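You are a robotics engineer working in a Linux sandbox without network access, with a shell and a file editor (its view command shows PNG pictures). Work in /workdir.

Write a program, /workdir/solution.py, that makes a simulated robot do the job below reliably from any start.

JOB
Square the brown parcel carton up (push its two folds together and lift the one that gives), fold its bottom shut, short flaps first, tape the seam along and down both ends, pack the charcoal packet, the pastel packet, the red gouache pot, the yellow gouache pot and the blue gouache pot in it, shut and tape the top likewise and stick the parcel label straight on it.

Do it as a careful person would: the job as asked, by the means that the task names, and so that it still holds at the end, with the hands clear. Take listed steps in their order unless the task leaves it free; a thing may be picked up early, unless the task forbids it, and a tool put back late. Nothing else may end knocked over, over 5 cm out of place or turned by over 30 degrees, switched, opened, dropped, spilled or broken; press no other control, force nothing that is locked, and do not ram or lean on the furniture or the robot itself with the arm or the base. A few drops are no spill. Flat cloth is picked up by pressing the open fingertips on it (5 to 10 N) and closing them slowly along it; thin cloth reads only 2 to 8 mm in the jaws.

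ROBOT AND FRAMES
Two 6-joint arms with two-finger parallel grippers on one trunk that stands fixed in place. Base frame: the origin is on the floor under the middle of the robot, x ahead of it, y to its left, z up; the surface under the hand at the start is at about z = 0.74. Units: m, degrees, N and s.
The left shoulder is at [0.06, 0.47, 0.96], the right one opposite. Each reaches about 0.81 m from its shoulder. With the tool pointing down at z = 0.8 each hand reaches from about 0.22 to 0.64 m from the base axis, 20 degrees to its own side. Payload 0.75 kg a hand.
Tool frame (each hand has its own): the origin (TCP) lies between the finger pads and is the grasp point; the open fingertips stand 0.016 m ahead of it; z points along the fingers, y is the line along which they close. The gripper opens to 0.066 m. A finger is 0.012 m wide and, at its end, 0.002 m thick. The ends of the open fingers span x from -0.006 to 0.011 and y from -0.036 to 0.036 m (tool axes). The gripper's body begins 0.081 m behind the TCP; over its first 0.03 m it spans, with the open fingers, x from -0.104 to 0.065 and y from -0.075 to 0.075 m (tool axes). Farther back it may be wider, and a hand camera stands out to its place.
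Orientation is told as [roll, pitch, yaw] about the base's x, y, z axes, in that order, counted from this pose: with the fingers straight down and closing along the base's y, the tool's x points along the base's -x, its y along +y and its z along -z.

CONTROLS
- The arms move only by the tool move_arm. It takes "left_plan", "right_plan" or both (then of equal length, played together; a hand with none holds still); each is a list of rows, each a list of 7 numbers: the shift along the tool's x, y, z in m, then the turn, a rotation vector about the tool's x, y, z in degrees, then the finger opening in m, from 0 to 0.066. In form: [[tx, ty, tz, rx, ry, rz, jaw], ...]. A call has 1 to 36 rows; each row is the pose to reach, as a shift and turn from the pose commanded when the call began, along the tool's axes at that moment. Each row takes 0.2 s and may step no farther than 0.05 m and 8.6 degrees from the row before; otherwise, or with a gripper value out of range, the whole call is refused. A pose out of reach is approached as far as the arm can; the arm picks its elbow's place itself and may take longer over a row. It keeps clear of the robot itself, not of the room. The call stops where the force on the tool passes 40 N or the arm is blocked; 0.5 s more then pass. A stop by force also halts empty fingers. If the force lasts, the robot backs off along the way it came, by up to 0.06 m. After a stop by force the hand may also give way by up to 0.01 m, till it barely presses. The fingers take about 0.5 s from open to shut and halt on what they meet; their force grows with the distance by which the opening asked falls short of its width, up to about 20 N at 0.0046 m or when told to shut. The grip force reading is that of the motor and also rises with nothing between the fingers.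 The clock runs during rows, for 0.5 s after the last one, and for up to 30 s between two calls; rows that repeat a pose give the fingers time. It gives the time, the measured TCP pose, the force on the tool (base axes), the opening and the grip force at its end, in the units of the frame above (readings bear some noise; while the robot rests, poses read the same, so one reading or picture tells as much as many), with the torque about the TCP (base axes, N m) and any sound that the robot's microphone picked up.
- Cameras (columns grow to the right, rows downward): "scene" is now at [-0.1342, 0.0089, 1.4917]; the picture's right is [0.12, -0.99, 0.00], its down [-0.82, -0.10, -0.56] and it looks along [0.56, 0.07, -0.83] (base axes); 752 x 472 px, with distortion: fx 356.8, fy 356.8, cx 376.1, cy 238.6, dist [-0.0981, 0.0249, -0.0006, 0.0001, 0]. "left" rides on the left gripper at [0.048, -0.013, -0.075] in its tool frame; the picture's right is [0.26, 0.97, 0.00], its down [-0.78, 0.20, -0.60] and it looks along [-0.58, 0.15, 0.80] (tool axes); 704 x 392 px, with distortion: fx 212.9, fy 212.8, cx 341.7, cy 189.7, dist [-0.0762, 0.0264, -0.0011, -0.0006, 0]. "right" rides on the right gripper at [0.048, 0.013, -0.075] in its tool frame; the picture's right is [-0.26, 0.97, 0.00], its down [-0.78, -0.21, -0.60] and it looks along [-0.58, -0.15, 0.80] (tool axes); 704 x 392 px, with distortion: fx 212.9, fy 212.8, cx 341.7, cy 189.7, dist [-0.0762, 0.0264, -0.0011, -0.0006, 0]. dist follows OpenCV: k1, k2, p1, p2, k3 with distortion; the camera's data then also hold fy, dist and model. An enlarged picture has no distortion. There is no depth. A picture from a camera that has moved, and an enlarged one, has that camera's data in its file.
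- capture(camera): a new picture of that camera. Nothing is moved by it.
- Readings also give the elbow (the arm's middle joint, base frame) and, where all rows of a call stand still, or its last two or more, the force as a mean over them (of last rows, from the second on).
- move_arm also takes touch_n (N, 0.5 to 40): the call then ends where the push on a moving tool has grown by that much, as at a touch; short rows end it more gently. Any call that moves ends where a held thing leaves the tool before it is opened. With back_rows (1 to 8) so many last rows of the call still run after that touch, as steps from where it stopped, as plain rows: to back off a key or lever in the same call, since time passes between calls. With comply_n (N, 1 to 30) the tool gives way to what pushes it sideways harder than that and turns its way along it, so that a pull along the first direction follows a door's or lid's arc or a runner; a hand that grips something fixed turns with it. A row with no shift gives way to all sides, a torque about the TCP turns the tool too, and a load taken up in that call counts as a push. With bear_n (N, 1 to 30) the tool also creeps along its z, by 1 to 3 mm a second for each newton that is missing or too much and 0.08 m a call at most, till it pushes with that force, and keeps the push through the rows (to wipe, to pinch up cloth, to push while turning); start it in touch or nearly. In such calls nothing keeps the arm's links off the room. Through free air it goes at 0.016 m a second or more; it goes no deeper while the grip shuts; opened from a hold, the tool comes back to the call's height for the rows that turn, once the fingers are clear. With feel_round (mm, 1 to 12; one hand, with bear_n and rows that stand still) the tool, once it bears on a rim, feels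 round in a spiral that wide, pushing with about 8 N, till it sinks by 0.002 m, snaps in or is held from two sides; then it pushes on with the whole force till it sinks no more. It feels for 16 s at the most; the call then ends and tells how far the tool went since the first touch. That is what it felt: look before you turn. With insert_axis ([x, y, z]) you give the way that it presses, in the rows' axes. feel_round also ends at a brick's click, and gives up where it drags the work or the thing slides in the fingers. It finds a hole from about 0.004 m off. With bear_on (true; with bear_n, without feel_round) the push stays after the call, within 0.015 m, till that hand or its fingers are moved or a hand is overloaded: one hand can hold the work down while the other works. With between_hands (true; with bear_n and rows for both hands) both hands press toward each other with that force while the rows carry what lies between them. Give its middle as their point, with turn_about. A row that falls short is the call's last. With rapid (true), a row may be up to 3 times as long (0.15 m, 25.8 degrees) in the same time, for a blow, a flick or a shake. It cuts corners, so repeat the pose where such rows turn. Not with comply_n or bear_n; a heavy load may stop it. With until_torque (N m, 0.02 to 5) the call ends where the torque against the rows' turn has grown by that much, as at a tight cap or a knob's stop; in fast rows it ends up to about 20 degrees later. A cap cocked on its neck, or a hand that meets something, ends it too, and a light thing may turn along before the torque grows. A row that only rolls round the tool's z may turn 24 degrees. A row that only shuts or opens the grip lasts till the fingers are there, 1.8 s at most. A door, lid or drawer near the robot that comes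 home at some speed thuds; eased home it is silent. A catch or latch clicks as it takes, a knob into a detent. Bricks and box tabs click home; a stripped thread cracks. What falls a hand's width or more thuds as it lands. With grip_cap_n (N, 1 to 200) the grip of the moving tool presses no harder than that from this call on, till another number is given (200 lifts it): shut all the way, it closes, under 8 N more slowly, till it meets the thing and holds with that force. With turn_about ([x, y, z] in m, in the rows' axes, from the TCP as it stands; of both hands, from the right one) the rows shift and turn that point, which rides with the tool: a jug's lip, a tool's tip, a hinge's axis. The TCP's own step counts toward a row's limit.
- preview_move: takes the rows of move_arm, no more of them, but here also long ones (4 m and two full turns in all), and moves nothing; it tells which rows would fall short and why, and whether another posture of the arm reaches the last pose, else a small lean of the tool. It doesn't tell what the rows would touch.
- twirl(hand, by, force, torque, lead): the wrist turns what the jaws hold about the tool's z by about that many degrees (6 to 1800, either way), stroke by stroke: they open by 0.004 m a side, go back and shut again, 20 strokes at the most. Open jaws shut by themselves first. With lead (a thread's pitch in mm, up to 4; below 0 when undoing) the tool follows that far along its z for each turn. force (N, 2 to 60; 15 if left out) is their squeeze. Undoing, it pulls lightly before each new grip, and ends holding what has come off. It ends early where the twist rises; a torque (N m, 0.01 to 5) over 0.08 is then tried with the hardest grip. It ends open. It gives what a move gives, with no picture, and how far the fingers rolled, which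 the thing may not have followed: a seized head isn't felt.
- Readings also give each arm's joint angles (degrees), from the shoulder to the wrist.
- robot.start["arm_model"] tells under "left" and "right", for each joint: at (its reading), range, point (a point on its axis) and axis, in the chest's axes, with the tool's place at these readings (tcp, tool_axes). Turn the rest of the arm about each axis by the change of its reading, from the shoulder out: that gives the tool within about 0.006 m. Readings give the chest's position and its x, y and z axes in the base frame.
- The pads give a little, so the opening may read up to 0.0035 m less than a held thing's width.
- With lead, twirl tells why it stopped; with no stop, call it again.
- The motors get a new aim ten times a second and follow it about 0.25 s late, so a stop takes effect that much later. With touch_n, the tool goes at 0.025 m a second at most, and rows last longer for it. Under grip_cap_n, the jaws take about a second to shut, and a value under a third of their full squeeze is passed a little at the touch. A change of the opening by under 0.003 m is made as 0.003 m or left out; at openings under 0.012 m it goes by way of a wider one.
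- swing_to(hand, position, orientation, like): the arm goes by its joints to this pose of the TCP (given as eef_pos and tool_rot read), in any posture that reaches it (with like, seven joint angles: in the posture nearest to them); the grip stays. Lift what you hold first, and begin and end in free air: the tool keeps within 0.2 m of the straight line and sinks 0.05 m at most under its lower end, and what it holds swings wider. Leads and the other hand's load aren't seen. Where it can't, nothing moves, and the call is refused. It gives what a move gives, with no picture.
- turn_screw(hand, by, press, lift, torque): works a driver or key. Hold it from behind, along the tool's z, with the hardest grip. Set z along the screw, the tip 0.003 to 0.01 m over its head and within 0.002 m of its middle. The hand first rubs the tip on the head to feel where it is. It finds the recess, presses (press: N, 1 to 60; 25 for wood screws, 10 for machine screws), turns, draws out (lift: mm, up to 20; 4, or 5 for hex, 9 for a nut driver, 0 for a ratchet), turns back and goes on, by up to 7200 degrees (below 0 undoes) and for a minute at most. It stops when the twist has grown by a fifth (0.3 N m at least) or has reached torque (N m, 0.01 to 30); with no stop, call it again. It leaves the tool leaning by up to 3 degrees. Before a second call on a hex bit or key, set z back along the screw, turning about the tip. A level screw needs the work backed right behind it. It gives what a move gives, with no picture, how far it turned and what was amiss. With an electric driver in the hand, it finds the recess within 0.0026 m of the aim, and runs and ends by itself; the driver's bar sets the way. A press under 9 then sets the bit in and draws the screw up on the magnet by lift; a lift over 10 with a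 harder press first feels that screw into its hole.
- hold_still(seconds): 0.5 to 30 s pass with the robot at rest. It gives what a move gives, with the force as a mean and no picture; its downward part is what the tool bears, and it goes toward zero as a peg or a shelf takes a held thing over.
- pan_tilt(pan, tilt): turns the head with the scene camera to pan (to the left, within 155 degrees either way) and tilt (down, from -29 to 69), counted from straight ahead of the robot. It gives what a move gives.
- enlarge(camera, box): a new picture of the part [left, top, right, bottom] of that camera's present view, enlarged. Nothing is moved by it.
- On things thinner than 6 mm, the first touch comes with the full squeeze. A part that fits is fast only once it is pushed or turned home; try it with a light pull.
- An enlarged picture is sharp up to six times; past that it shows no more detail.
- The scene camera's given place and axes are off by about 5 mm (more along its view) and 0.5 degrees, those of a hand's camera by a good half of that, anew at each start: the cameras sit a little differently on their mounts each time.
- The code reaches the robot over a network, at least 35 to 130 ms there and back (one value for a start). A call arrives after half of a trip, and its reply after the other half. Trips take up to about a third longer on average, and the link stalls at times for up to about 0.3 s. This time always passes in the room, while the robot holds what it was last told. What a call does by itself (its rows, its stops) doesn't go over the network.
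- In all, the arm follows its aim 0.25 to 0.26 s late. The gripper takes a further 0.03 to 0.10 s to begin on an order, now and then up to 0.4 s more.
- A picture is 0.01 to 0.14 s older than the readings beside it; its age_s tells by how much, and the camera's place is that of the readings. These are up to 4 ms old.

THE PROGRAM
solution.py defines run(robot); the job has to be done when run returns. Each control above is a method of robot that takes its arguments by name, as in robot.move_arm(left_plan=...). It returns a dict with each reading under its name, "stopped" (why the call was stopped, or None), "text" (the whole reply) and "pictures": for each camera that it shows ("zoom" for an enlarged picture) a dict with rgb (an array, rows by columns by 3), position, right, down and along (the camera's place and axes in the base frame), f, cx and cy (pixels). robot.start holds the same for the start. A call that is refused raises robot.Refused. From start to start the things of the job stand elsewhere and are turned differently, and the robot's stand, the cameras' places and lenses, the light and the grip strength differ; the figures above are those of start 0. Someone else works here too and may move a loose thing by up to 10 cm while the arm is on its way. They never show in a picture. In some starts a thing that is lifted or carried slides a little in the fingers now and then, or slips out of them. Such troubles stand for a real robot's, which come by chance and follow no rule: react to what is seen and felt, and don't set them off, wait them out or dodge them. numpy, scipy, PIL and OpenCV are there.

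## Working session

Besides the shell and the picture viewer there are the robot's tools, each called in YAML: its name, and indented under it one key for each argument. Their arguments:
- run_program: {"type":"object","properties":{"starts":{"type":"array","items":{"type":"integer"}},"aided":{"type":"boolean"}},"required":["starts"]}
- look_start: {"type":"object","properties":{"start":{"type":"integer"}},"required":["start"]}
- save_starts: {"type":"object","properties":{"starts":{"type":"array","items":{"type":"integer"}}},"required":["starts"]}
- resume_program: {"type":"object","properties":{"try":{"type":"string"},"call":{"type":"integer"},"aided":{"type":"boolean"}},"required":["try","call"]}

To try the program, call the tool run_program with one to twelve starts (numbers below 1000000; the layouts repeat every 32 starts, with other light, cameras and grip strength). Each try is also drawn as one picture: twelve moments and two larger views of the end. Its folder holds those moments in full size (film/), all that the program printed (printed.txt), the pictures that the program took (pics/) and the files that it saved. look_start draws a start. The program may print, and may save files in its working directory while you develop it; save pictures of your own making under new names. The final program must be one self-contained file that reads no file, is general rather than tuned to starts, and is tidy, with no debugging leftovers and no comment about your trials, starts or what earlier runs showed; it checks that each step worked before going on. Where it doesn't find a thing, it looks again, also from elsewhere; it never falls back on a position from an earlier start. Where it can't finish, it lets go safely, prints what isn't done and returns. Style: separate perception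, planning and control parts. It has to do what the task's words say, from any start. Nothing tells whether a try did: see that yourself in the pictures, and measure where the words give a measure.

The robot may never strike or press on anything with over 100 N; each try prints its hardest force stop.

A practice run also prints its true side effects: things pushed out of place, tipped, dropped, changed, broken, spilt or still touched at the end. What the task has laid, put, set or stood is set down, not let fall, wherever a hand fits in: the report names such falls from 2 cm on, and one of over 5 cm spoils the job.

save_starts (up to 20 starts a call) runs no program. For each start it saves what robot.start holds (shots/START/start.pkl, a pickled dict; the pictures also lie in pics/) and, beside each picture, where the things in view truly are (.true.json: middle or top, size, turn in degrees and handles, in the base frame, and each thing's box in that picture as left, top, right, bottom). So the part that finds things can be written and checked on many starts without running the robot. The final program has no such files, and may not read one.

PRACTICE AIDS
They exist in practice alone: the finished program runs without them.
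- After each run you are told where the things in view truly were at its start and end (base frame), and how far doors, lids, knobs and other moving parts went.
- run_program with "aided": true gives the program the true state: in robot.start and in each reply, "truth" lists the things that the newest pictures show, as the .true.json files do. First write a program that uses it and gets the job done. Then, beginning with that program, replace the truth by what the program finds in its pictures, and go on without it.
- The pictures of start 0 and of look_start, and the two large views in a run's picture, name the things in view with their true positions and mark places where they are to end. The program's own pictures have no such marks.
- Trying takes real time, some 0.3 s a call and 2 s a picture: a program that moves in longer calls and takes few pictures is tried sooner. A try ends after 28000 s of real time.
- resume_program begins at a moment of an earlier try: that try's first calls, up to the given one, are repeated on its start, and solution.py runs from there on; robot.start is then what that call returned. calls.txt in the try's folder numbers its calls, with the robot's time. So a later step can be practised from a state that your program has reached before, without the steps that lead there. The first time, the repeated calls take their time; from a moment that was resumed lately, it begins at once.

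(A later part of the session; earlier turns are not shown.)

View /workdir/dev/b.png

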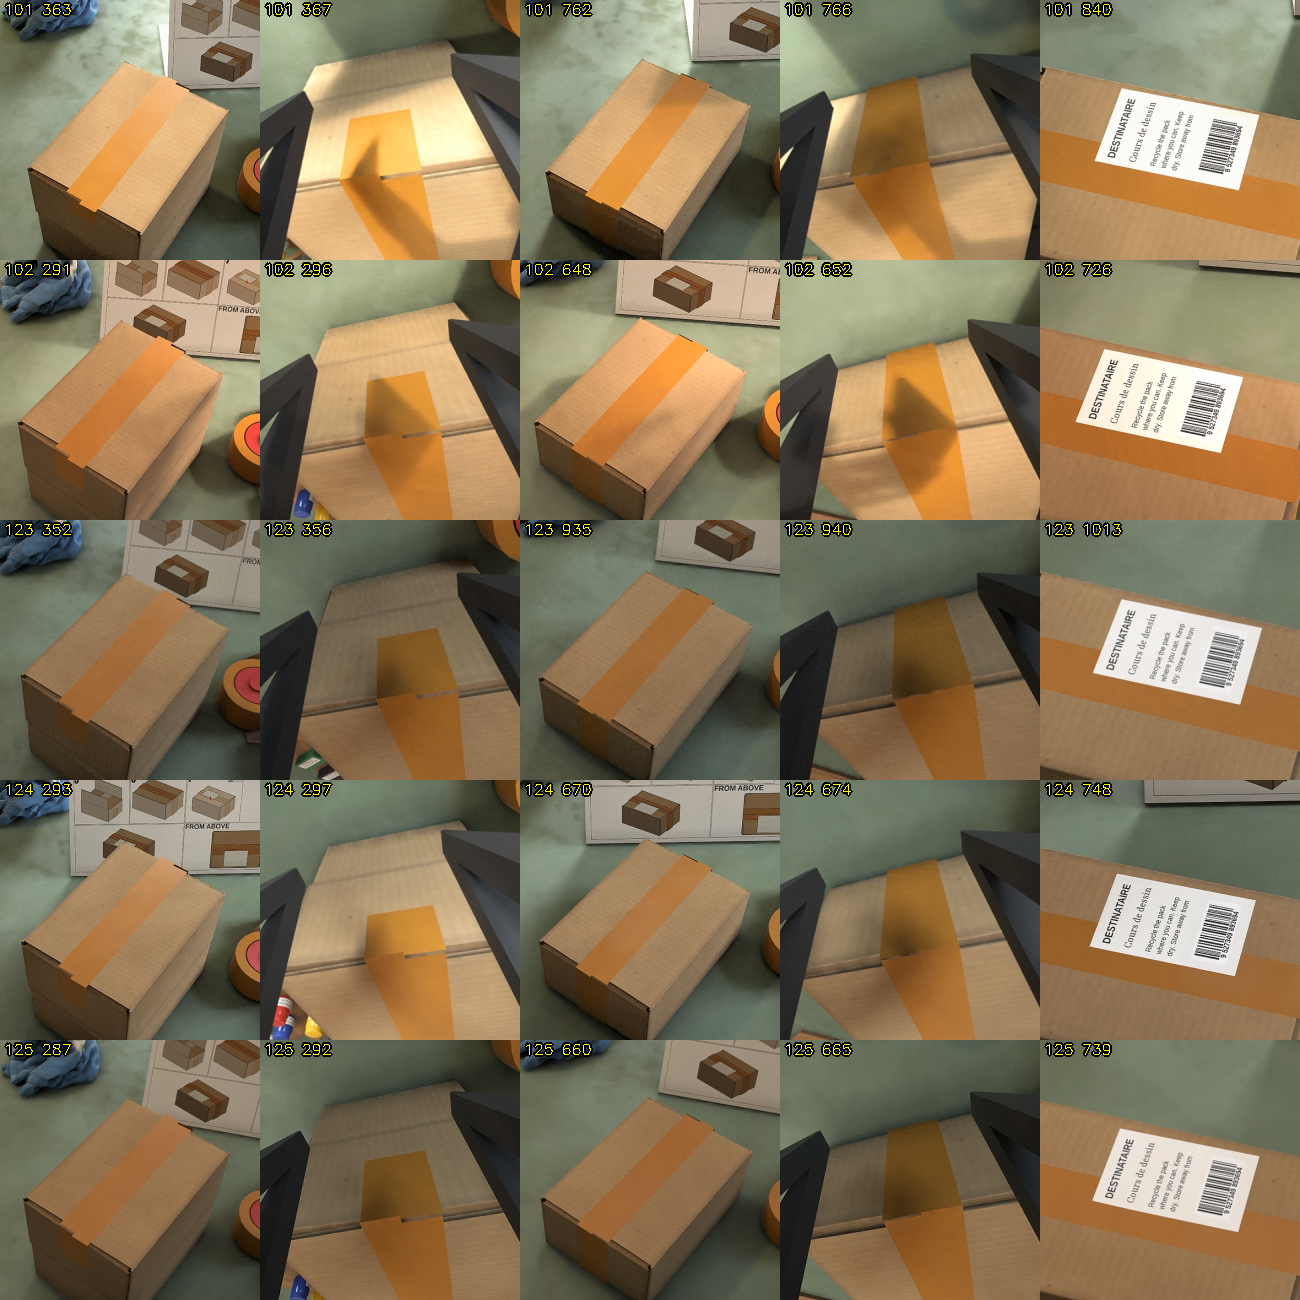

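View /workdir/dev/a.png

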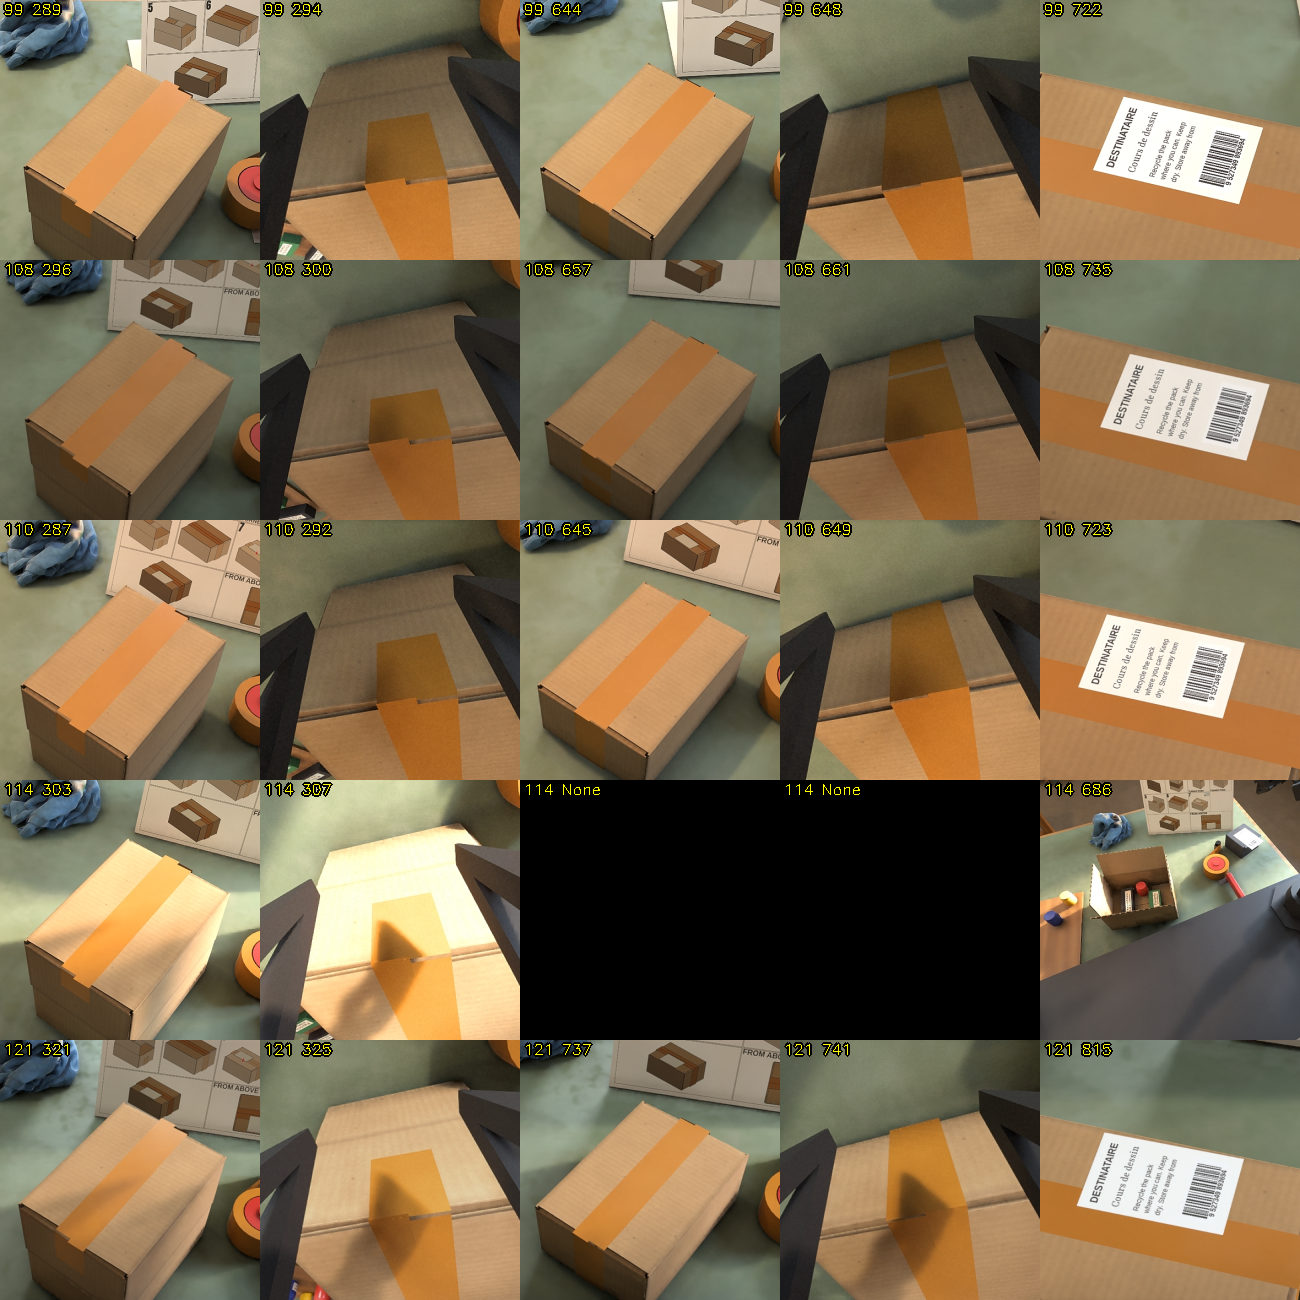

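```bash
cd /workdir; cmp solution.py dev/final_089.py && echo same; wc -l solution.py dev/src/*; cat /tmp/y.py; grep -n "def yellow" -B3 -A25 dev/src/c_view.py
```

```text
same
  2463 solution.py
   165 dev/src/a_base.py
   381 dev/src/b_control.py
   671 dev/src/c_view.py
   573 dev/src/d_plan.py
   716 dev/src/e_job.py
  4969 total
import sys; sys.path.insert(0,'/workdir/dev')
from pv import *
t=GOODS[3]; ims=[]
v=pview(89,114,573); ev=v.only_seen(t.colour(v)); F=level(.481,.287,BOARD_Z,0)
print(tablehue(89,114))
for st in search(v,ev,t.solids,t.foot+.036,(.41,.41),.2,t.yaws):
    r=sighting(v,ev,t,st); print(np.round(st,3),r)
print(agreement(v,ev,t.at(F)),rim_share(v,ev,t.at(F)))
im=draw(v,ev,[F],t); c=v.project(F[:3,3]+.03*Z).astype(int); W=v.rgb.shape[1]
crop=lambda o:cv2.resize(im[c[1]-70:c[1]+70,o+c[0]-110:o+c[0]+60],None,fx=3.8,fy=3.8,interpolation=cv2.INTER_NEAREST)
a=np.hstack([crop(0),crop(W)]); cv2.imwrite('a.png',np.vstack([cv2.resize(im,(a.shape[1],a.shape[1]*im.shape[0]//im.shape[1])),a]))
for dy in range(-24,25,8): print(' '.join('%3d,%3d,%3d'%tuple(v.rgb[c[1]+dy,c[0]+dx]) for dx in range(-32,33,8)))
93-    return all_of(ramp(view.red + view.yellow, 0.75, 0.95), ramp(view.yellow, 0.2, 0.3))
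94-
95-
96:def yellow(view):
97-    return all_of(ramp(view.yellow, 0.2, 0.3), ramp(view.yellow - view.red, -0.06, 0.06))
98-
99-
100-def blue(view):
101-    return ramp(-view.yellow, 0.36, 0.5)
102-
103-
104-def green(view):
105-    return all_of(ramp(0.5 * np.maximum(view.yellow, 0) - view.red, 0.14, 0.26), ramp(-view.red, -0.06, 0.02))
106-
107-
108-def table_light(view):
109-    bare = (table_green(view) > 0) & view.seen
110-    return float(np.median(view.light[bare] if bare.sum() > 500 else view.light))
111-
112-
113-def black(view):
114-    """Dark or neutral, as a black thing with a white label is. What is dark and tinted may be either."""
115-    dark = ramp(table_light(view) - view.light, 0.6, 1.0)
116-    untinted = ramp(-np.hypot(view.red, view.yellow), -0.42, -0.3)
117-    return np.maximum(grey(view), all_of(dark, np.maximum(untinted, 0)))
118-
119-
120-def white(view):
121-    """Bright paper, with the print on it filled in."""
```

```bash
cd /workdir; cat dev/src/c_view.py
```

```text
# ======================================================================================
# Perception: pictures and shapes in them
# ======================================================================================

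def ramp(values, low, high):
    """-1 below the low value, 1 above the high one."""
    return np.clip((values - low) / (high - low) * 2 - 1, -1, 1)


def all_of(*scores):
    return np.minimum.reduce(scores)


class View:
    """An undistorted picture. Its hues count from that of the table, which takes out the colour cast."""

    def __init__(self, picture, mount=np.eye(4), table_hue=(0.0, 0.0)):
        axes = np.column_stack([picture["right"], picture["down"], picture["along"]])
        self.told = pose(picture["position"], axes)
        self.camera = self.told @ mount
        self.focal, self.centre = picture["f"], np.array([picture["cx"], picture["cy"]])
        self.rgb = cv2.GaussianBlur(picture["rgb"].astype(np.float32), (0, 0), 0.8)
        logs = np.log(self.rgb + 4)
        self.light = logs.mean(axis=2)
        self.red = logs[..., 0] - logs[..., 1] - np.float32(table_hue[0])
        self.yellow = logs[..., 1] - logs[..., 2] - np.float32(table_hue[1])
        self.seen = np.ones(self.light.shape, bool)

    def hide(self, solids):
        """Sets aside what these dark solids may cover."""
        coloured = (np.maximum.reduce([brown(self), red(self), orange(self)]) > 0.5) | (
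            (table_green(self) > 0.5) & (self.light > table_light(self) - 0.3))
        self.seen &= (self.mask(solids) == 0) | coloured

    def only_seen(self, evidence):
        return (evidence * self.seen).astype(np.float32)

    def project(self, points):
        local = place(invert(self.camera), points)
        return self.centre + self.focal * local[..., :2] / local[..., 2:]

    def on_level(self, pixels, height):
        """Where the rays through pixels meet a level plane."""
        flat = (np.asarray(pixels, float) - self.centre) / self.focal
        rays = np.concatenate([flat, np.ones_like(flat[..., :1])], axis=-1) @ self.camera[:3, :3].T
        return self.camera[:3, 3] + rays * (height - self.camera[2, 3]) / rays[..., 2:]

    def scale(self, point):
        """Pixels per metre at a point."""
        return self.focal / place(invert(self.camera), point)[2]

    def mask(self, solids, margin=0):
        """The pixels covered by convex solids, each given by its corners, and so many more all round."""
        mask = np.zeros(self.light.shape, np.uint8)
        for corners in solids:
            pixels = np.clip(self.project(corners), -4000, 4000)
            cv2.fillConvexPoly(mask, cv2.convexHull(np.round(pixels * 16).astype(np.int32)), 1, cv2.LINE_8, 4)
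        return cv2.dilate(mask, np.ones((2 * margin + 1,) * 2, np.uint8)) if margin else mask

    def sample(self, image, points):
        pixels = self.project(points)
        return map_coordinates(image, [pixels[..., 1], pixels[..., 0]], order=1, cval=0.0)


def grey(view):
    return all_of(ramp(-view.yellow, 0.04, 0.12), ramp(-np.abs(view.red - 0.08), -0.26, -0.16),
                  ramp(view.yellow, -0.55, -0.42))


def table_green(view):
    return all_of(ramp(-view.red, -0.14, -0.04), ramp(view.red, -0.26, -0.16), ramp(view.yellow, -0.26, -0.16))


def brown(view):
    return all_of(ramp(view.red, 0.11, 0.21), ramp(view.yellow - view.red, -0.48, -0.36),
                  ramp(-view.yellow, -0.46, -0.36), ramp(view.yellow, -0.12, -0.02))


def card(view):
    """Brown, or greyer where the table's light falls on it. The orange of tape speaks neither for nor against it."""
    greyer = all_of(ramp(view.red - 0.3 * view.yellow, 0.05, 0.11), ramp(view.yellow - view.red, -0.48, -0.36),
                    ramp(-view.yellow, -0.46, -0.36), ramp(view.yellow, -0.1, -0.02))
    return np.maximum.reduce([brown(view), greyer, np.minimum(orange(view), 0)])


def red(view):
    return all_of(ramp(view.red - view.yellow, 0.36, 0.52), ramp(view.red, 0.3, 0.4))


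def orange(view):
    return all_of(ramp(view.red + view.yellow, 0.75, 0.95), ramp(view.yellow, 0.2, 0.3))


def yellow(view):
    return all_of(ramp(view.yellow, 0.2, 0.3), ramp(view.yellow - view.red, -0.06, 0.06))


def blue(view):
    return ramp(-view.yellow, 0.36, 0.5)


def green(view):
    return all_of(ramp(0.5 * np.maximum(view.yellow, 0) - view.red, 0.14, 0.26), ramp(-view.red, -0.06, 0.02))


def table_light(view):
    bare = (table_green(view) > 0) & view.seen
    return float(np.median(view.light[bare] if bare.sum() > 500 else view.light))


def black(view):
    """Dark or neutral, as a black thing with a white label is. What is dark and tinted may be either."""
    dark = ramp(table_light(view) - view.light, 0.6, 1.0)
    untinted = ramp(-np.hypot(view.red, view.yellow), -0.42, -0.3)
    return np.maximum(grey(view), all_of(dark, np.maximum(untinted, 0)))


def white(view):
    """Bright paper, with the print on it filled in."""
    light = cv2.morphologyEx(view.light, cv2.MORPH_CLOSE, np.ones((9, 9), np.uint8))
    return all_of(ramp(light - table_light(view), 0.05, 0.45), ramp(-cv2.medianBlur(view.yellow, 5), -0.02, 0.06))


def paper(view, sheet):
    """What has the colour that the picture shows amid a sheet with the given corners."""
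    light = cv2.morphologyEx(view.light, cv2.MORPH_CLOSE, np.ones((9, 9), np.uint8))
    middle = view.mask([(sheet + sheet.mean(axis=0)) / 2]) > 0
    channels = (cv2.medianBlur(view.red, 5), cv2.medianBlur(view.yellow, 5), 0.25 * light)
    return ramp(-np.linalg.norm([channel - np.median(channel[middle]) for channel in channels], axis=0), -0.16, -0.07)


def among_goods(colour):
    """Evidence for a coloured thing. Wood speaks against it, the table and other colours a little, print not at all."""
    def evidence(view):
        others = np.maximum.reduce([other(view) for other in (red, yellow, blue, green, table_green)])
        against = np.maximum(np.minimum(brown(view), -grey(view)), 0.4 * np.minimum(others, -grey(view)))
        own = colour(view)
        return np.where(own > 0, own, -np.maximum(against, 0))

    return evidence


def taken_in(view, evidence, solids):
    return cv2.sumElems(cv2.multiply(evidence, view.mask(solids), dtype=cv2.CV_32F))[0]


def refine(score, start, steps):
    """The parameters near the given ones that score highest."""
    def cost(change):
        return -score(start + change * steps)

    start, steps = np.asarray(start, float), np.asarray(steps, float)
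    change = np.zeros(len(start))
    for size in (1.0, 0.4):
        simplex = change + size * np.vstack([np.zeros(len(start)), np.eye(len(start))])
        change = minimize(cost, change, method="Nelder-Mead",
                          options={"initial_simplex": simplex, "xatol": 0.03, "fatol": np.inf}).x
    return start + change * steps


def agreement(view, evidence, solids):
    """The share of a model that is in view, and the shares of that part which speak for and against it."""
    mask = view.mask(solids) > 0
    area = max(cv2.contourArea(cv2.convexHull(view.project(corners).astype(np.float32))) for corners in solids)
    shown = evidence[mask & view.seen]
    count = max(len(shown), 1)
    return count / max(mask.sum(), area, 1), (shown > 0.2).sum() / count, (shown < -0.2).sum() / count


def search(view, evidence, solids, height, centre, reach, yaws, cell=0.004):
    """The x, y and yaw of the few places where the plan of the solids best matches the evidence on a level plane."""
    half = int(max(np.linalg.norm(corners[:, :2], axis=1).max() for corners in solids) / cell) + 4
    count = int(reach / cell)
    steps = np.arange(-count - half, count + half + 1) * cell
    grid = np.stack(np.broadcast_arrays(centre[0] + steps, centre[1] + steps[:, None], height), axis=-1)
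    plan = np.where(np.abs(grid[..., 1]) < TABLE_HALF_WIDTH, view.sample(evidence, grid), -0.5).astype(np.float32)
    scores = []
    for yaw in yaws:
        inside = np.zeros((2 * half + 1,) * 2, np.float32)
        for corners in solids:
            cells = np.round((corners @ turn(Z, yaw).T)[:, :2] / cell + half).astype(np.int32)
            cv2.fillConvexPoly(inside, cv2.convexHull(cells), 1)
        ring = cv2.dilate(inside, np.ones((7, 7), np.uint8)) - inside
        scores.append(cv2.matchTemplate(plan, inside - 0.5 * ring, cv2.TM_CCORR))
    best, turned, found = np.max(scores, axis=0), np.argmax(scores, axis=0), []
    enough = 0.4 * best.max()
    while len(found) < 4 and best.max() > max(enough, 0):
        column, row = cv2.minMaxLoc(best)[3]
        found.append([centre[0] + (column - count) * cell, centre[1] + (row - count) * cell, yaws[turned[row, column]]])
        cv2.circle(best, (column, row), half + 4, 0, -1)
    return found


@dataclass(frozen=True, eq=False)
class Thing:
    """Something that lies on a level surface: its convex solids, with the origin at its foot.

    At least the given share of what is seen of it has its colour.
    """
    name: str
    solids: tuple
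    colour: object
    foot: float
    yaws: range
    share: float = 0.42

    @property
    def size(self):
        return np.ptp(np.vstack(self.solids), axis=0)

    @property
    def round(self):
        return len(self.yaws) == 1

    def at(self, frame):
        return [place(frame, corners) for corners in self.solids]


def packet(name, length, height, colour, share):
    return Thing(name, (block((-length / 2, length / 2), (-0.0225, 0.0225), (0, height)),), colour, BOARD_Z,
                 range(-90, 90, 6), share)


def pot(name, colour):
    return Thing(name, (drum(0, 0, 0.021, (0, 0.036)), drum(0, 0, 0.019, (0.036, 0.052))), among_goods(colour), BOARD_Z,
                 range(1))


def tipped(standing_pot):
    """The same pot, lying on its side."""
    solid = drum(0, 0, 0.0205, (-0.026, 0.026)) @ turn(Y, 90).T + 0.021 * Z
    return replace(standing_pot, solids=(solid,), yaws=range(-90, 90, 10))


def wedge(half_length, half_width):
    """A part of the flat carton, which stands a little off the table toward its right fold."""
    across = (-half_width, half_width)
    return np.vstack([block((-half_length,), across, (0.0, 0.008)), block((half_length,), across, (0.006, 0.014)),
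                      block((WIDTH - FLAT_HALF,), across, (0.0, 0.014))])


GOODS = (packet("charcoal packet", 0.14, 0.024, black, 0.66),
         packet("pastel packet", 0.085, 0.022, among_goods(green), 0.42),
         pot("red gouache pot", red), pot("yellow gouache pot", yellow), pot("blue gouache pot", blue))
FLAT_CARTON = Thing("carton", (wedge(FLAT_HALF + 0.002, WALL / 2), wedge(FLAT_HALF - 0.003, WALL / 2 + FLAP)),
                    brown, TABLE_Z, range(-180, 0, 4))
GUN = Thing("tape gun", (block((-0.153, -0.033), (-0.0255, -0.0055), (0.014, 0.044)), drum(0.036, 0.0085, 0.037, (0.054,))),
            red, TABLE_Z, range(-180, 180, 5))
LABEL = Thing("label", (block((-LABEL_LENGTH / 2, LABEL_LENGTH / 2), (-LABEL_WIDTH / 2, LABEL_WIDTH / 2), (0,)),),
              white, TABLE_Z + LABEL_Z, range(-90, 90, 5))


GUN_COLOURED = (GUN.solids[0], drum(*GUN_ROLL[:2], ROLL_RADIUS, (0.006, 0.054)),
                np.vstack([drum(*GUN_ROLLER[:2], ROLLER_RADIUS + 0.001, (0.006, 0.054)), block((0.075,), (0.045,), (0.006, 0.054))]))


def gun_grip(hang=GUN_HANG, slide=GUN_SLIDE):
    """The hand's pose in the gun's frame, with the gun swung down in the jaws."""
    return pose(GUN_HOLD + [slide, 0.0, GUN_Z - 0.004], turn(Y, -hang) @ rolled(DOWN, 180))


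def label_grip(across=0.0, skew=0.0):
    """The hand's pose in the frame of the label's held end; the fingers come aslant from the right."""
    axes = tool_axes(turn(Z, 45) @ X, Z)
    return level(0.0, across, 0.0, skew) @ pose(-axes @ FINGERTIP, axes)


def hanging_label(tool, error, across, skew):
    """Corners of the label in a hand, whose place is in error by so much toward the label's free end."""
    sheet = block((LABEL_FREE - LABEL_LENGTH, LABEL_FREE), (-LABEL_WIDTH / 2, LABEL_WIDTH / 2), (0.0,))
    return place(tool @ invert(label_grip(across, skew)), sheet @ turn(Y, LABEL_DROOP).T + error * turn(Y, -LABEL_BEND) @ X)


def rim_share(view, score, solids):
    """The share of the pixels just outside a model that have a positive score."""
    rim = (view.mask(solids, 7) > view.mask(solids, 2)) & view.seen
    return (score[rim] > 0.2).sum() / max(rim.sum(), 1)


def sighting(view, evidence, thing, start):
    """The frame of a thing about a given x, y and yaw, and how well it fits there; None if it is not there."""
    def score(height, guess):
        return sum(taken_in(view, evidence, [corners]) for corners in thing.at(level(*guess[:2], height, guess[2])))

    found = start
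    for foot in (thing.foot, TABLE_Z):
        found = refine(partial(score, foot), found, [0.006, 0.006, 0.0 if thing.round else 4.0])
        frame = level(*found[:2], foot, found[2])
        if foot != BOARD_Z or rim_share(view, table_green(view), thing.at(frame)) < 0.8:
            break
    shown, for_it, against_it = agreement(view, evidence, thing.at(frame))
    rim = rim_share(view, evidence, thing.at(frame))
    on_table = abs(frame[1, 3]) < TABLE_HALF_WIDTH - 0.02
    fits = rim < 0.55 and shown > 0.36 and for_it > thing.share and against_it < 0.6 * min(for_it, 0.6)
    return (frame, for_it - against_it - rim) if on_table and fits else None


def locate(view, thing, near, reach):
    """The likeliest sighting of a thing near a place, or None if the picture does not show it."""
    evidence = view.only_seen(thing.colour(view))
    height = thing.foot + np.vstack(thing.solids)[:, 2].max() - 0.3 * thing.size[2]
    starts = search(view, evidence, thing.solids, height, near, reach, thing.yaws)
    return next(filter(None, (sighting(view, evidence, thing, start) for start in starts)), None)


def fit_carton(view, evidence, model, start, bends):
    """The model that best fits a carton that may have been moved; its parameters are x, y, yaw and some angles."""
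    def score(guess):
        return taken_in(view, evidence, model(guess).solids())

    changes = block(np.linspace(-0.09, 0.09, 7), np.linspace(-0.09, 0.09, 7), (-15, 0, 15))
    found = max(start + np.pad(changes, ((0, 0), (0, len(bends)))), key=score)
    for steps in ([0.02, 0.02, 8, *np.multiply(bends, 0.3)], [0.006, 0.006, 2, *bends]):
        found = refine(score, found, steps)
    return model(found)


@dataclass(frozen=True)
class Tube:
    """The carton lying on a long wall, with its walls at an angle to each other and its far flaps shut or straight."""
    x: float
    y: float
    yaw: float
    angle: float
    shut: bool = False

    @classmethod
    def of(cls, flat, angle):
        """The flat carton, opened to an angle."""
        return cls(*place(flat, (cos_sin(angle)[0] - 1) * WIDTH / 2 * X)[:2], yaw_of(flat), angle)

    @property
    def frame(self):
        height = TABLE_Z + CARD + cos_sin(self.angle)[1] * WIDTH / 2
        return pose([self.x, self.y, height], turn(Z, self.yaw) @ turn(X, 90))
< truncated lines 338-397 >
...not None]
    contrasts = [max(redder + 0.3 * max(lighter, 0), 0.7 * yellower) for redder, yellower, lighter in excesses]
    print('%.2f' % min(contrasts, default=9), end=' ')
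    return bool(min(contrasts) > contrast) if contrasts else None


class Room:
    """How far places on the table are from anything that is not bare table."""
    CELL, CORNER = 0.004, np.array([0.15, -0.6])

    def __init__(self, view, leaving):
        rows, columns = np.indices((160, 300))
        grid = np.dstack([self.CORNER + self.CELL * np.dstack([rows, columns]), np.full(rows.shape, TABLE_Z)])
        gone = view.mask(leaving, 6) > 0
        taken = view.sample(((table_green(view) < 0) & view.seen & ~gone).astype(float), grid) > 0.5
        taken = cv2.morphologyEx(taken.astype(np.uint8), cv2.MORPH_OPEN, np.ones((3, 3), np.uint8))
        self.distance = self.CELL * (cv2.distanceTransform(1 - taken, cv2.DIST_L2, 5)
                                     - cv2.distanceTransform(taken, cv2.DIST_L2, 5))

    def around(self, points):
        """The least distance of the points; below zero where they are in something."""
        cells = (points[:, :2] - self.CORNER) / self.CELL
        return map_coordinates(self.distance, cells.T, order=1, mode="nearest").min()


# ======================================================================================
# Perception: the robot itself
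# ======================================================================================

DECK = block((0.0, 0.19), (-0.7, 0.7), (0.835,))
HAND_SOLIDS = (block((-0.035, 0.035), (-0.08, 0.08), (-0.19, -0.078)),
               block((-0.108, 0.0), (-0.04, 0.04), (-0.14, -0.078)),
               block((0.0, 0.075), (-0.035, 0.035), (-0.13, -0.06)))
SURVEY_POSTURES = np.array([[37, 41, 75, 25, 69, -149], [53, 34, 61, 61, 83, -159], [33, 34, 112, 94, 92, -144],
                            [58, 40, 67, 47, 68, -79], [31, 33, 90, 65, 61, -9], [52, 36, 83, 86, 26, 45],
                            [40, 19, 115, 78, 39, 58], [48, 24, 77, 21, 83, 19]], float)
MOUNT_SPREAD = np.array([0.0035, 0.0035, 0.006, 0.4, 0.4, 0.4])
OFFSET_SPREAD = np.array([1.0, 0.8, 0.8, 2.5, 2.5, 2.0])


def finger(side, width, length=0.02, margin=0.0):
    """Corners of the end of a finger, in the tool frame."""
    def section(back):
        half, thickness = 0.0052 + 0.24 * back + margin, min(0.0015 + 0.5 * back, 0.028) + margin
        return block((-half, half), side * (width / 2 + np.array([0.0003 - margin, thickness])), (margin - back,))

    return np.vstack([section(0.0), section(min(length, 0.05)), section(length)]) + FINGERTIP


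def robot_solids(hand, joints, width):
    tool, points, _ = chain(hand, joints)
    solids = [place(tool, corners) for corners in HAND_SOLIDS]
    solids += [place(tool, finger(side, width, 0.095, 0.003)) for side in (-1, 1)]
    ends = [points[0], points[2], points[4], backed(tool, 0.15)[:3, 3]]
    cube = block(*[(-0.035, 0.035)] * 3)
    return solids + [np.vstack([first + cube, second + cube]) for first, second in zip(ends, ends[1:])]


def find_fingertips(view, tool, width):
    """Pairs of a point in the tool frame and its pixel, for each fingertip that stands out."""
    darkest, ground = np.percentile(view.rgb[..., 1], [5, 75])
    dark = np.maximum(ramp((ground - view.rgb[..., 1]) / (ground - darkest + 1), 0.3, 0.7),
                      ramp(-view.yellow, 0.06, 0.2)).astype(np.float32)
    reach, play, rim = (np.array([0.035, 0.004, 0.004]) * view.scale(tool[:3, 3])).astype(int)
    masks = [view.mask([place(tool, finger(side, width))]) for side in (-1, 1)]
    both = masks[0] | masks[1]
    left, top, wide, high = cv2.boundingRect(cv2.dilate(both, np.ones((2 * rim + 1,) * 2, np.uint8)))
    window = np.pad(dark, reach)[top:top + high + 2 * reach, left:left + wide + 2 * reach]
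    rows, columns = np.indices(dark.shape)
    scores = []
    for side, mask in zip((-1, 1), masks):
        end, root = view.project(place(tool, FINGERTIP + [[0, side * width / 2, 0], [0, side * width / 2, -0.018]]))
        ahead = (columns - root[0]) * (end - root)[0] + (rows - root[1]) * (end - root)[1] > 0
        ring = cv2.dilate(mask, cv2.getStructuringElement(cv2.MORPH_ELLIPSE, (2 * rim + 1,) * 2)) > both
        template = ((mask.astype(np.float32) - ring) * ahead)[top:top + high, left:left + wide]
        scores.append(cv2.matchTemplate(window, template / (np.abs(template).sum() + 1), cv2.TM_CCORR))
    column, row = cv2.minMaxLoc((scores[0] + scores[1])[play:-play, play:-play])[3]
    found = []
    for side, score in zip((-1, 1), scores):
        _, best, _, spot = cv2.minMaxLoc(score[row:row + 2 * play + 1, column:column + 2 * play + 1])
        point = FINGERTIP + [0, side * width / 2, -0.004]
        if best > 0.6:
            found.append((point, view.project(place(tool, point)) + np.add(spot, (column, row)) - reach))
    return found


class Calibration:
    """Finds the scene camera's mounting error and the errors of the joint readings from the fingertips."""

    def __init__(self):
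        self.sightings, self.touches = [], []
        self.mount, self.offset = self._unpack(np.zeros(18))

    @staticmethod
    def _unpack(values):
        shift, tilt = np.split(values[:6] * MOUNT_SPREAD, 2)
        return (pose(shift, Rotation.from_rotvec(tilt, degrees=True).as_matrix()),
                dict(zip(HANDS, values[6:].reshape(2, 6) * OFFSET_SPREAD)))

    def _misfits(self, values):
        mount, offset = self._unpack(values)
        misfits = []
        for hand, told, point, camera, slope in self.sightings:
            spot = place(invert(camera @ mount) @ corrected(hand, *told, offset[hand]), point)
            misfits += list(spot[:2] - slope * spot[2])
        for hand, told, corners, height in self.touches:
            misfits.append(place(corrected(hand, *told, offset[hand]), corners)[:, 2].min() - height)
        return np.r_[np.array(misfits) / 0.0008, values]

    def solve(self):
        """Returns the typical misfit that is left."""
        result = least_squares(self._misfits, np.zeros(18), loss="soft_l1")
        self.mount, self.offset = self._unpack(result.x)
        return 0.0008 * np.median(np.abs(result.fun[:-18]))


# ======================================================================================
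# Perception: looking
# ======================================================================================

HEAD_TILT = 56


class Eyes:
    """Takes the pictures, and finds things in them."""

    def __init__(self, arms):
        self.arms = arms
        self.calibration = Calibration()
        self.table_hue = (0.0, 0.0)
        self.lens = None
        self.backdrop = None

    def turn_head(self, pan):
        self.arms.call("pan_tilt", pan=pan, tilt=HEAD_TILT)
        self.lens = self.arms.call("capture", camera="scene")["pictures"]["scene"]

    def look(self, point, radius):
        """An enlarged picture that shows at least so much on every side of a point."""
        whole = View(self.lens)
        flat = (whole.project(point) - whole.centre) / whole.focal
        pixel = whole.centre + whole.focal * flat * (1 + self.lens.get("dist", [0])[0] * min(flat @ flat, 1.5))
        size = np.array(whole.light.shape[::-1])
        half = size * min(radius * whole.scale(point) / size[1], 0.5)
        pixel = np.clip(pixel, half, size - half)
        reply = self.arms.call("enlarge", camera="scene", box=np.r_[pixel - half, pixel + half].astype(int).tolist())
        view = View(reply["pictures"]["zoom"], self.calibration.mount, self.table_hue)
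        arms = [corners for hand in HANDS for corners in robot_solids(hand, self.arms.joints(hand), self.arms.width(hand))]
        view.hide([DECK - 0.008 * X] + arms)
        return view

    def look_from(self, hand):
        """The middle of what a hand's camera sees."""
        picture = self.arms.call("enlarge", camera=hand, box=[140, 80, 560, 314])["pictures"]["zoom"]
        tool, told = self.arms.measured(hand), View(picture).told
        view = View(picture, invert(told) @ tool @ invert(self.arms.told(hand)[0]) @ told, self.table_hue)
        view.hide([place(tool, finger(side, self.arms.width(hand), 0.06, 0.002)) for side in (-1, 1)])
        keep('hand', picture, self.arms, mount=invert(told) @ view.camera, hue=self.table_hue)
        return view

    def learn_table_hue(self):
        self.table_hue = (0.0, 0.0)
        view = self.look(np.array([0.65, 0.15, TABLE_Z]), 0.25)
        spots = block(np.linspace(0.55, 0.85, 30), np.linspace(-0.05, 0.4, 30), (TABLE_Z,))
        self.table_hue = tuple(np.median(view.sample(hue, spots)) for hue in (view.red, view.yellow))

    def sight_fingertips(self, hand):
        tool = self.arms.measured(hand)
        view = self.look(tool[:3, 3], 0.08)
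        found = find_fingertips(view, tool, self.arms.width(hand))
        self.calibration.sightings += [(hand, self.arms.told(hand), point, view.told, (pixel - view.centre) / view.focal)
                                       for point, pixel in found]
        return len(found)

    def update_calibration(self):
        misfit = self.calibration.solve()
        for hand in HANDS:
            self.arms.set_offset(hand, self.calibration.offset[hand])
        return misfit

    def spot(self, thing, near, reach):
        """One look for a thing within a distance of a place. Gives its frame, or None."""
        view = self.look(np.array([near[0], near[1], thing.foot]), reach + 0.55 * thing.size.max())
        seen = locate(view, thing, near, reach)
        return None if seen is None else seen[0]

    def shape_of(self, good, near, reach):
        """One of the goods as it stands, or tipped if it is a pot and that fits the picture clearly better."""
        view = self.look(np.array([near[0], near[1], good.foot]), reach + 0.03)
        shapes = [good] + [tipped(good)] * good.round
        marks = [-1.0 if seen is None else seen[1] for seen in (locate(view, shape, near, reach) for shape in shapes)]
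        print('   marks', np.round(marks, 2))
        return shapes[-1] if marks[-1] > marks[0] + 0.15 else good

    def insist(self, name, attempt):
        """What an attempt to see something gives. Failing a first look it looks wider, then from other places."""
        found = attempt(0.0)
        if found is None:
            for hand in self.arms.free_hands():
                self.arms.park(hand)
            found = attempt(0.1)
        for pan in (25, -25):
            if found is None:
                self.turn_head(pan)
                found = attempt(0.2)
                self.turn_head(0)
        if found is None:
            raise Trouble(f"the {name} is not to be seen")
        return found

    def find(self, thing, near, reach=0.11):
        return self.insist(thing.name, lambda wider: self.spot(thing, near, reach + wider))

    def room(self, leaving):
        """The free room on the table once the given solids have left it."""
        return Room(self.look(np.array([0.42, 0.0, TABLE_Z]), 0.33), leaving)

    def learn_backdrop(self, carton):
        """Notes what looks like card beside the carton, which has the given solids."""
        view = self.look(np.array([0.5, 0.0, TABLE_Z]), 0.6)
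        alike = cv2.dilate((card(view) > -0.5).astype(np.uint8), np.ones((3, 3), np.uint8))
        self.backdrop = view, (alike > view.mask(carton, 6)).astype(np.float32)

    def carton(self, *expected, wider=0.0, behind=()):
        """The carton as it is seen, in the likeliest of the given states, or None if none fits about there."""
        view = self.look(expected[0].frame[:3, 3], 0.3 + wider / 2)
        whole, alike = self.backdrop
        table = view.on_level(np.dstack(np.indices(view.seen.shape)[::-1]), TABLE_Z)
        view.seen &= (whole.sample(alike, table) < 0.5) & (view.mask(behind, 6) == 0)
        evidence = view.only_seen(card(view))
        found = max((state.fitted(view, evidence) for state in expected),
                    key=lambda state: taken_in(view, evidence, state.solids()))
        shown, for_it, against_it = agreement(view, evidence, found.solids())
        print('   seen', type(found).__name__, mm(found.frame[:2, 3]), round(yaw_of(found.frame)), np.round(getattr(found, 'angle', None) or found.long), round(shown, 2), round(for_it, 2), round(against_it, 2), '| true', truebox())
        return found if shown > 0.3 and for_it > 0.45 and against_it < 0.27 else None

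    def find_carton(self, *expected):
        return self.insist("carton", lambda wider: self.carton(*expected, wider=wider))

    def held_gun(self, before, doubt):
        """The hang and slide of the gun in the right hand, sought within a doubt of the earlier ones; None if not seen."""
        tool = self.arms.measured(RIGHT)
        view = self.look(place(tool @ invert(gun_grip()), GUN_ROLL + 0.02 * X), 0.17)
        evidence = view.only_seen(np.maximum(red(view), orange(view)))

        def solids(guess):
            return [place(tool @ invert(gun_grip(*guess)), corners) for corners in GUN_COLOURED]

        found = refine(lambda guess: taken_in(view, evidence, solids(guess)), before, doubt)
        shown, for_it, _ = agreement(view, evidence, solids(found))
        print('   gun', found[0].round(), mm(found[1]), round(shown, 2), round(for_it, 2), 'roller err', rollererr(tool @ invert(gun_grip(*found))))
        plausible = abs(found[0] - GUN_HANG) < 35 and abs(found[1]) < 0.03
        return found if plausible and shown > 0.5 and for_it > 0.4 else None

    def sheet(self, corners_at):
        """The shifts and the skew with which a label's model fits what is seen, or None if no label is about there."""
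        expected = corners_at(np.zeros(3))
        view = self.look(expected.mean(axis=0), 0.1)
        evidence = view.only_seen(paper(view, expected))
        found = refine(lambda guess: taken_in(view, evidence, [corners_at(guess)]), np.zeros(3), [0.006, 0.005, 3])
        shown, for_it, _ = agreement(view, evidence, [corners_at(found)])
        rim = rim_share(view, evidence, [corners_at(found)])
        bare_card = agreement(view, all_of(card(view), -white(view)), [corners_at(found)])[1]
        print('   label', mm(found[:2]), found[2:].round(1), round(shown, 2), round(for_it, 2), round(rim, 2), round(bare_card, 2))
        return found if shown > 0.5 and for_it > 0.6 and rim < 0.4 and bare_card < 0.7 else None

    def held_label(self):
        """The right hand's pose on the label that it holds, or None if it is not seen there."""
        found = self.sheet(lambda guess: hanging_label(self.arms.measured(RIGHT), *guess))
        return None if found is None else label_grip(*found[1:])

    def stuck_label(self, spot):
        """The frame of the label that lies about on a spot, or None if it is not seen there."""
        found = self.sheet(lambda guess: LABEL.at(spot @ level(*guess[:2], 0.0, guess[2]))[0])
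        return None if found is None else spot @ level(*found[:2], 0.0, found[2])
```

```bash
cd /workdir/dev; python3 /tmp/y.py; ls -d /workdir/*/ | head -30; cat /workdir/dev/pv.py | head -60
```

```text
(np.float32(-0.045275457), np.float32(0.21691303))
[0.45  0.278 0.   ] None
[0.294 0.562 0.   ] None
[0.45  0.562 0.   ] None
[0.502 0.566 0.   ] None
(np.float64(1.0), np.float64(0.3207373271889401), np.float64(0.3686635944700461)) 0.0010416666666666667
168,168,131 167,167,129 170,170,130 171,170,132 177,175,136 177,175,136 175,176,134 177,178,136 183,184,142
179,179,138 175,175,134 181,179,136 225,221,164 242,240,195 192,187,143 187,185,141 189,188,144 190,190,145
240,171,108 235,178,118 247,238,161 254,254,203 254,254,214 250,250,239 186,182,136 188,187,142 195,194,147
248,173,108 254,183,113 223,158, 68 253,251,187 254,254,199 254,254,252 253,180,105 252,175,100 246,200,126
239,165,101 231,160, 98 189,128, 74 158,100, 36 253,226, 93 254,254,233 243,202,159 253,176,100 233,210,146
163,112, 74 167,115, 74 157,106, 68 159, 89, 16 176,112, 12 254,252,153 206,147, 85 253,181,106 176,168,121
154,106, 72 160,110, 73 148,100, 67 128, 84, 54 147, 92, 44 208,136, 71 233,153, 81 251,210,135 195,191,143
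/workdir/__pycache__/
/workdir/dev/
/workdir/pics/
/workdir/runs/
/workdir/shots/
/workdir/start0/
"""views from the pics/ folder of any run"""
from ds import *
import json
def picture(run,start,n):
    f='/workdir/runs/%03d_start%d/pics/%03d_zoom'%(run,start,n); j=json.load(open(f+'.json')); j['rgb']=cv2.imread(f+'.png')[...,::-1].copy(); return j
def tablehue(run,start):
    n=min(int(f[-12:-9]) for f in glob.glob('/workdir/runs/%03d_start%d/pics/???_zoom.png'%(run,start)))
    v=View(picture(run,start,n)); spots=block(np.linspace(0.55, 0.85, 30), np.linspace(-0.05, 0.4, 30), (TABLE_Z,))
    return tuple(np.median(v.sample(h,spots)) for h in (v.red,v.yellow))
def pview(run,start,n,mount=np.eye(4)):
    v=View(picture(run,start,n),mount,tablehue(run,start)); v.hide([DECK-0.008*X]+[c for h in HANDS for c in robot_solids(h,PARK_JOINTS,JAW_OPEN)]); return v
def draw(v,ev,frames,thing):
    im=v.rgb[...,::-1].astype(np.uint8).copy(); e=cv2.cvtColor((127+127*ev).astype(np.uint8),cv2.COLOR_GRAY2BGR)
    for F,col in zip(frames,((0,255,0),(0,0,255),(255,0,255),(0,255,255),(255,255,0))):
        for c in thing.at(F):
            for i in (im,e): cv2.polylines(i,[cv2.convexHull(v.project(c).astype(np.int32))],True,col,1)
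    return np.hstack([im,e])
if __name__=='__main__':
    ims=[]; t=GOODS[0]
    for run,s,n,tr,near,reach in ((85,27,626,(.225,.354,85),(.41,.41),.3),(85,27,623,(.225,.354,85),(.41,.41),.2),(85,28,390,(.348,.574,-1),(.41,.41),.2),(85,28,393,(.348,.574,-1),(.348,.574),.11)):
        v=pview(run,s,n); ev=v.only_seen(t.colour(v)); Fs=[level(*tr[:2],BOARD_Z,tr[2])]
        for st in search(v,ev,t.solids,t.foot+.017,near,reach,t.yaws):
            r=sighting(v,ev,t,st); print(s,n,np.round(st,3),None if r is None else (r[0][:3,3].round(3),round(yaw_of(r[0])),round(r[1],2)))
            if r: Fs.append(r[0]); print('      ',np.round(agreement(v,ev,t.at(r[0])),2))
        print('  true',np.round(agreement(v,ev,t.at(Fs[0])),2),rim_share(v,ev,t.at(Fs[0])))
        ims.append(cv2.resize(draw(v,ev,Fs,t),(1300,408)))
    cv2.imwrite('a.png',np.vstack(ims[1:]))
```

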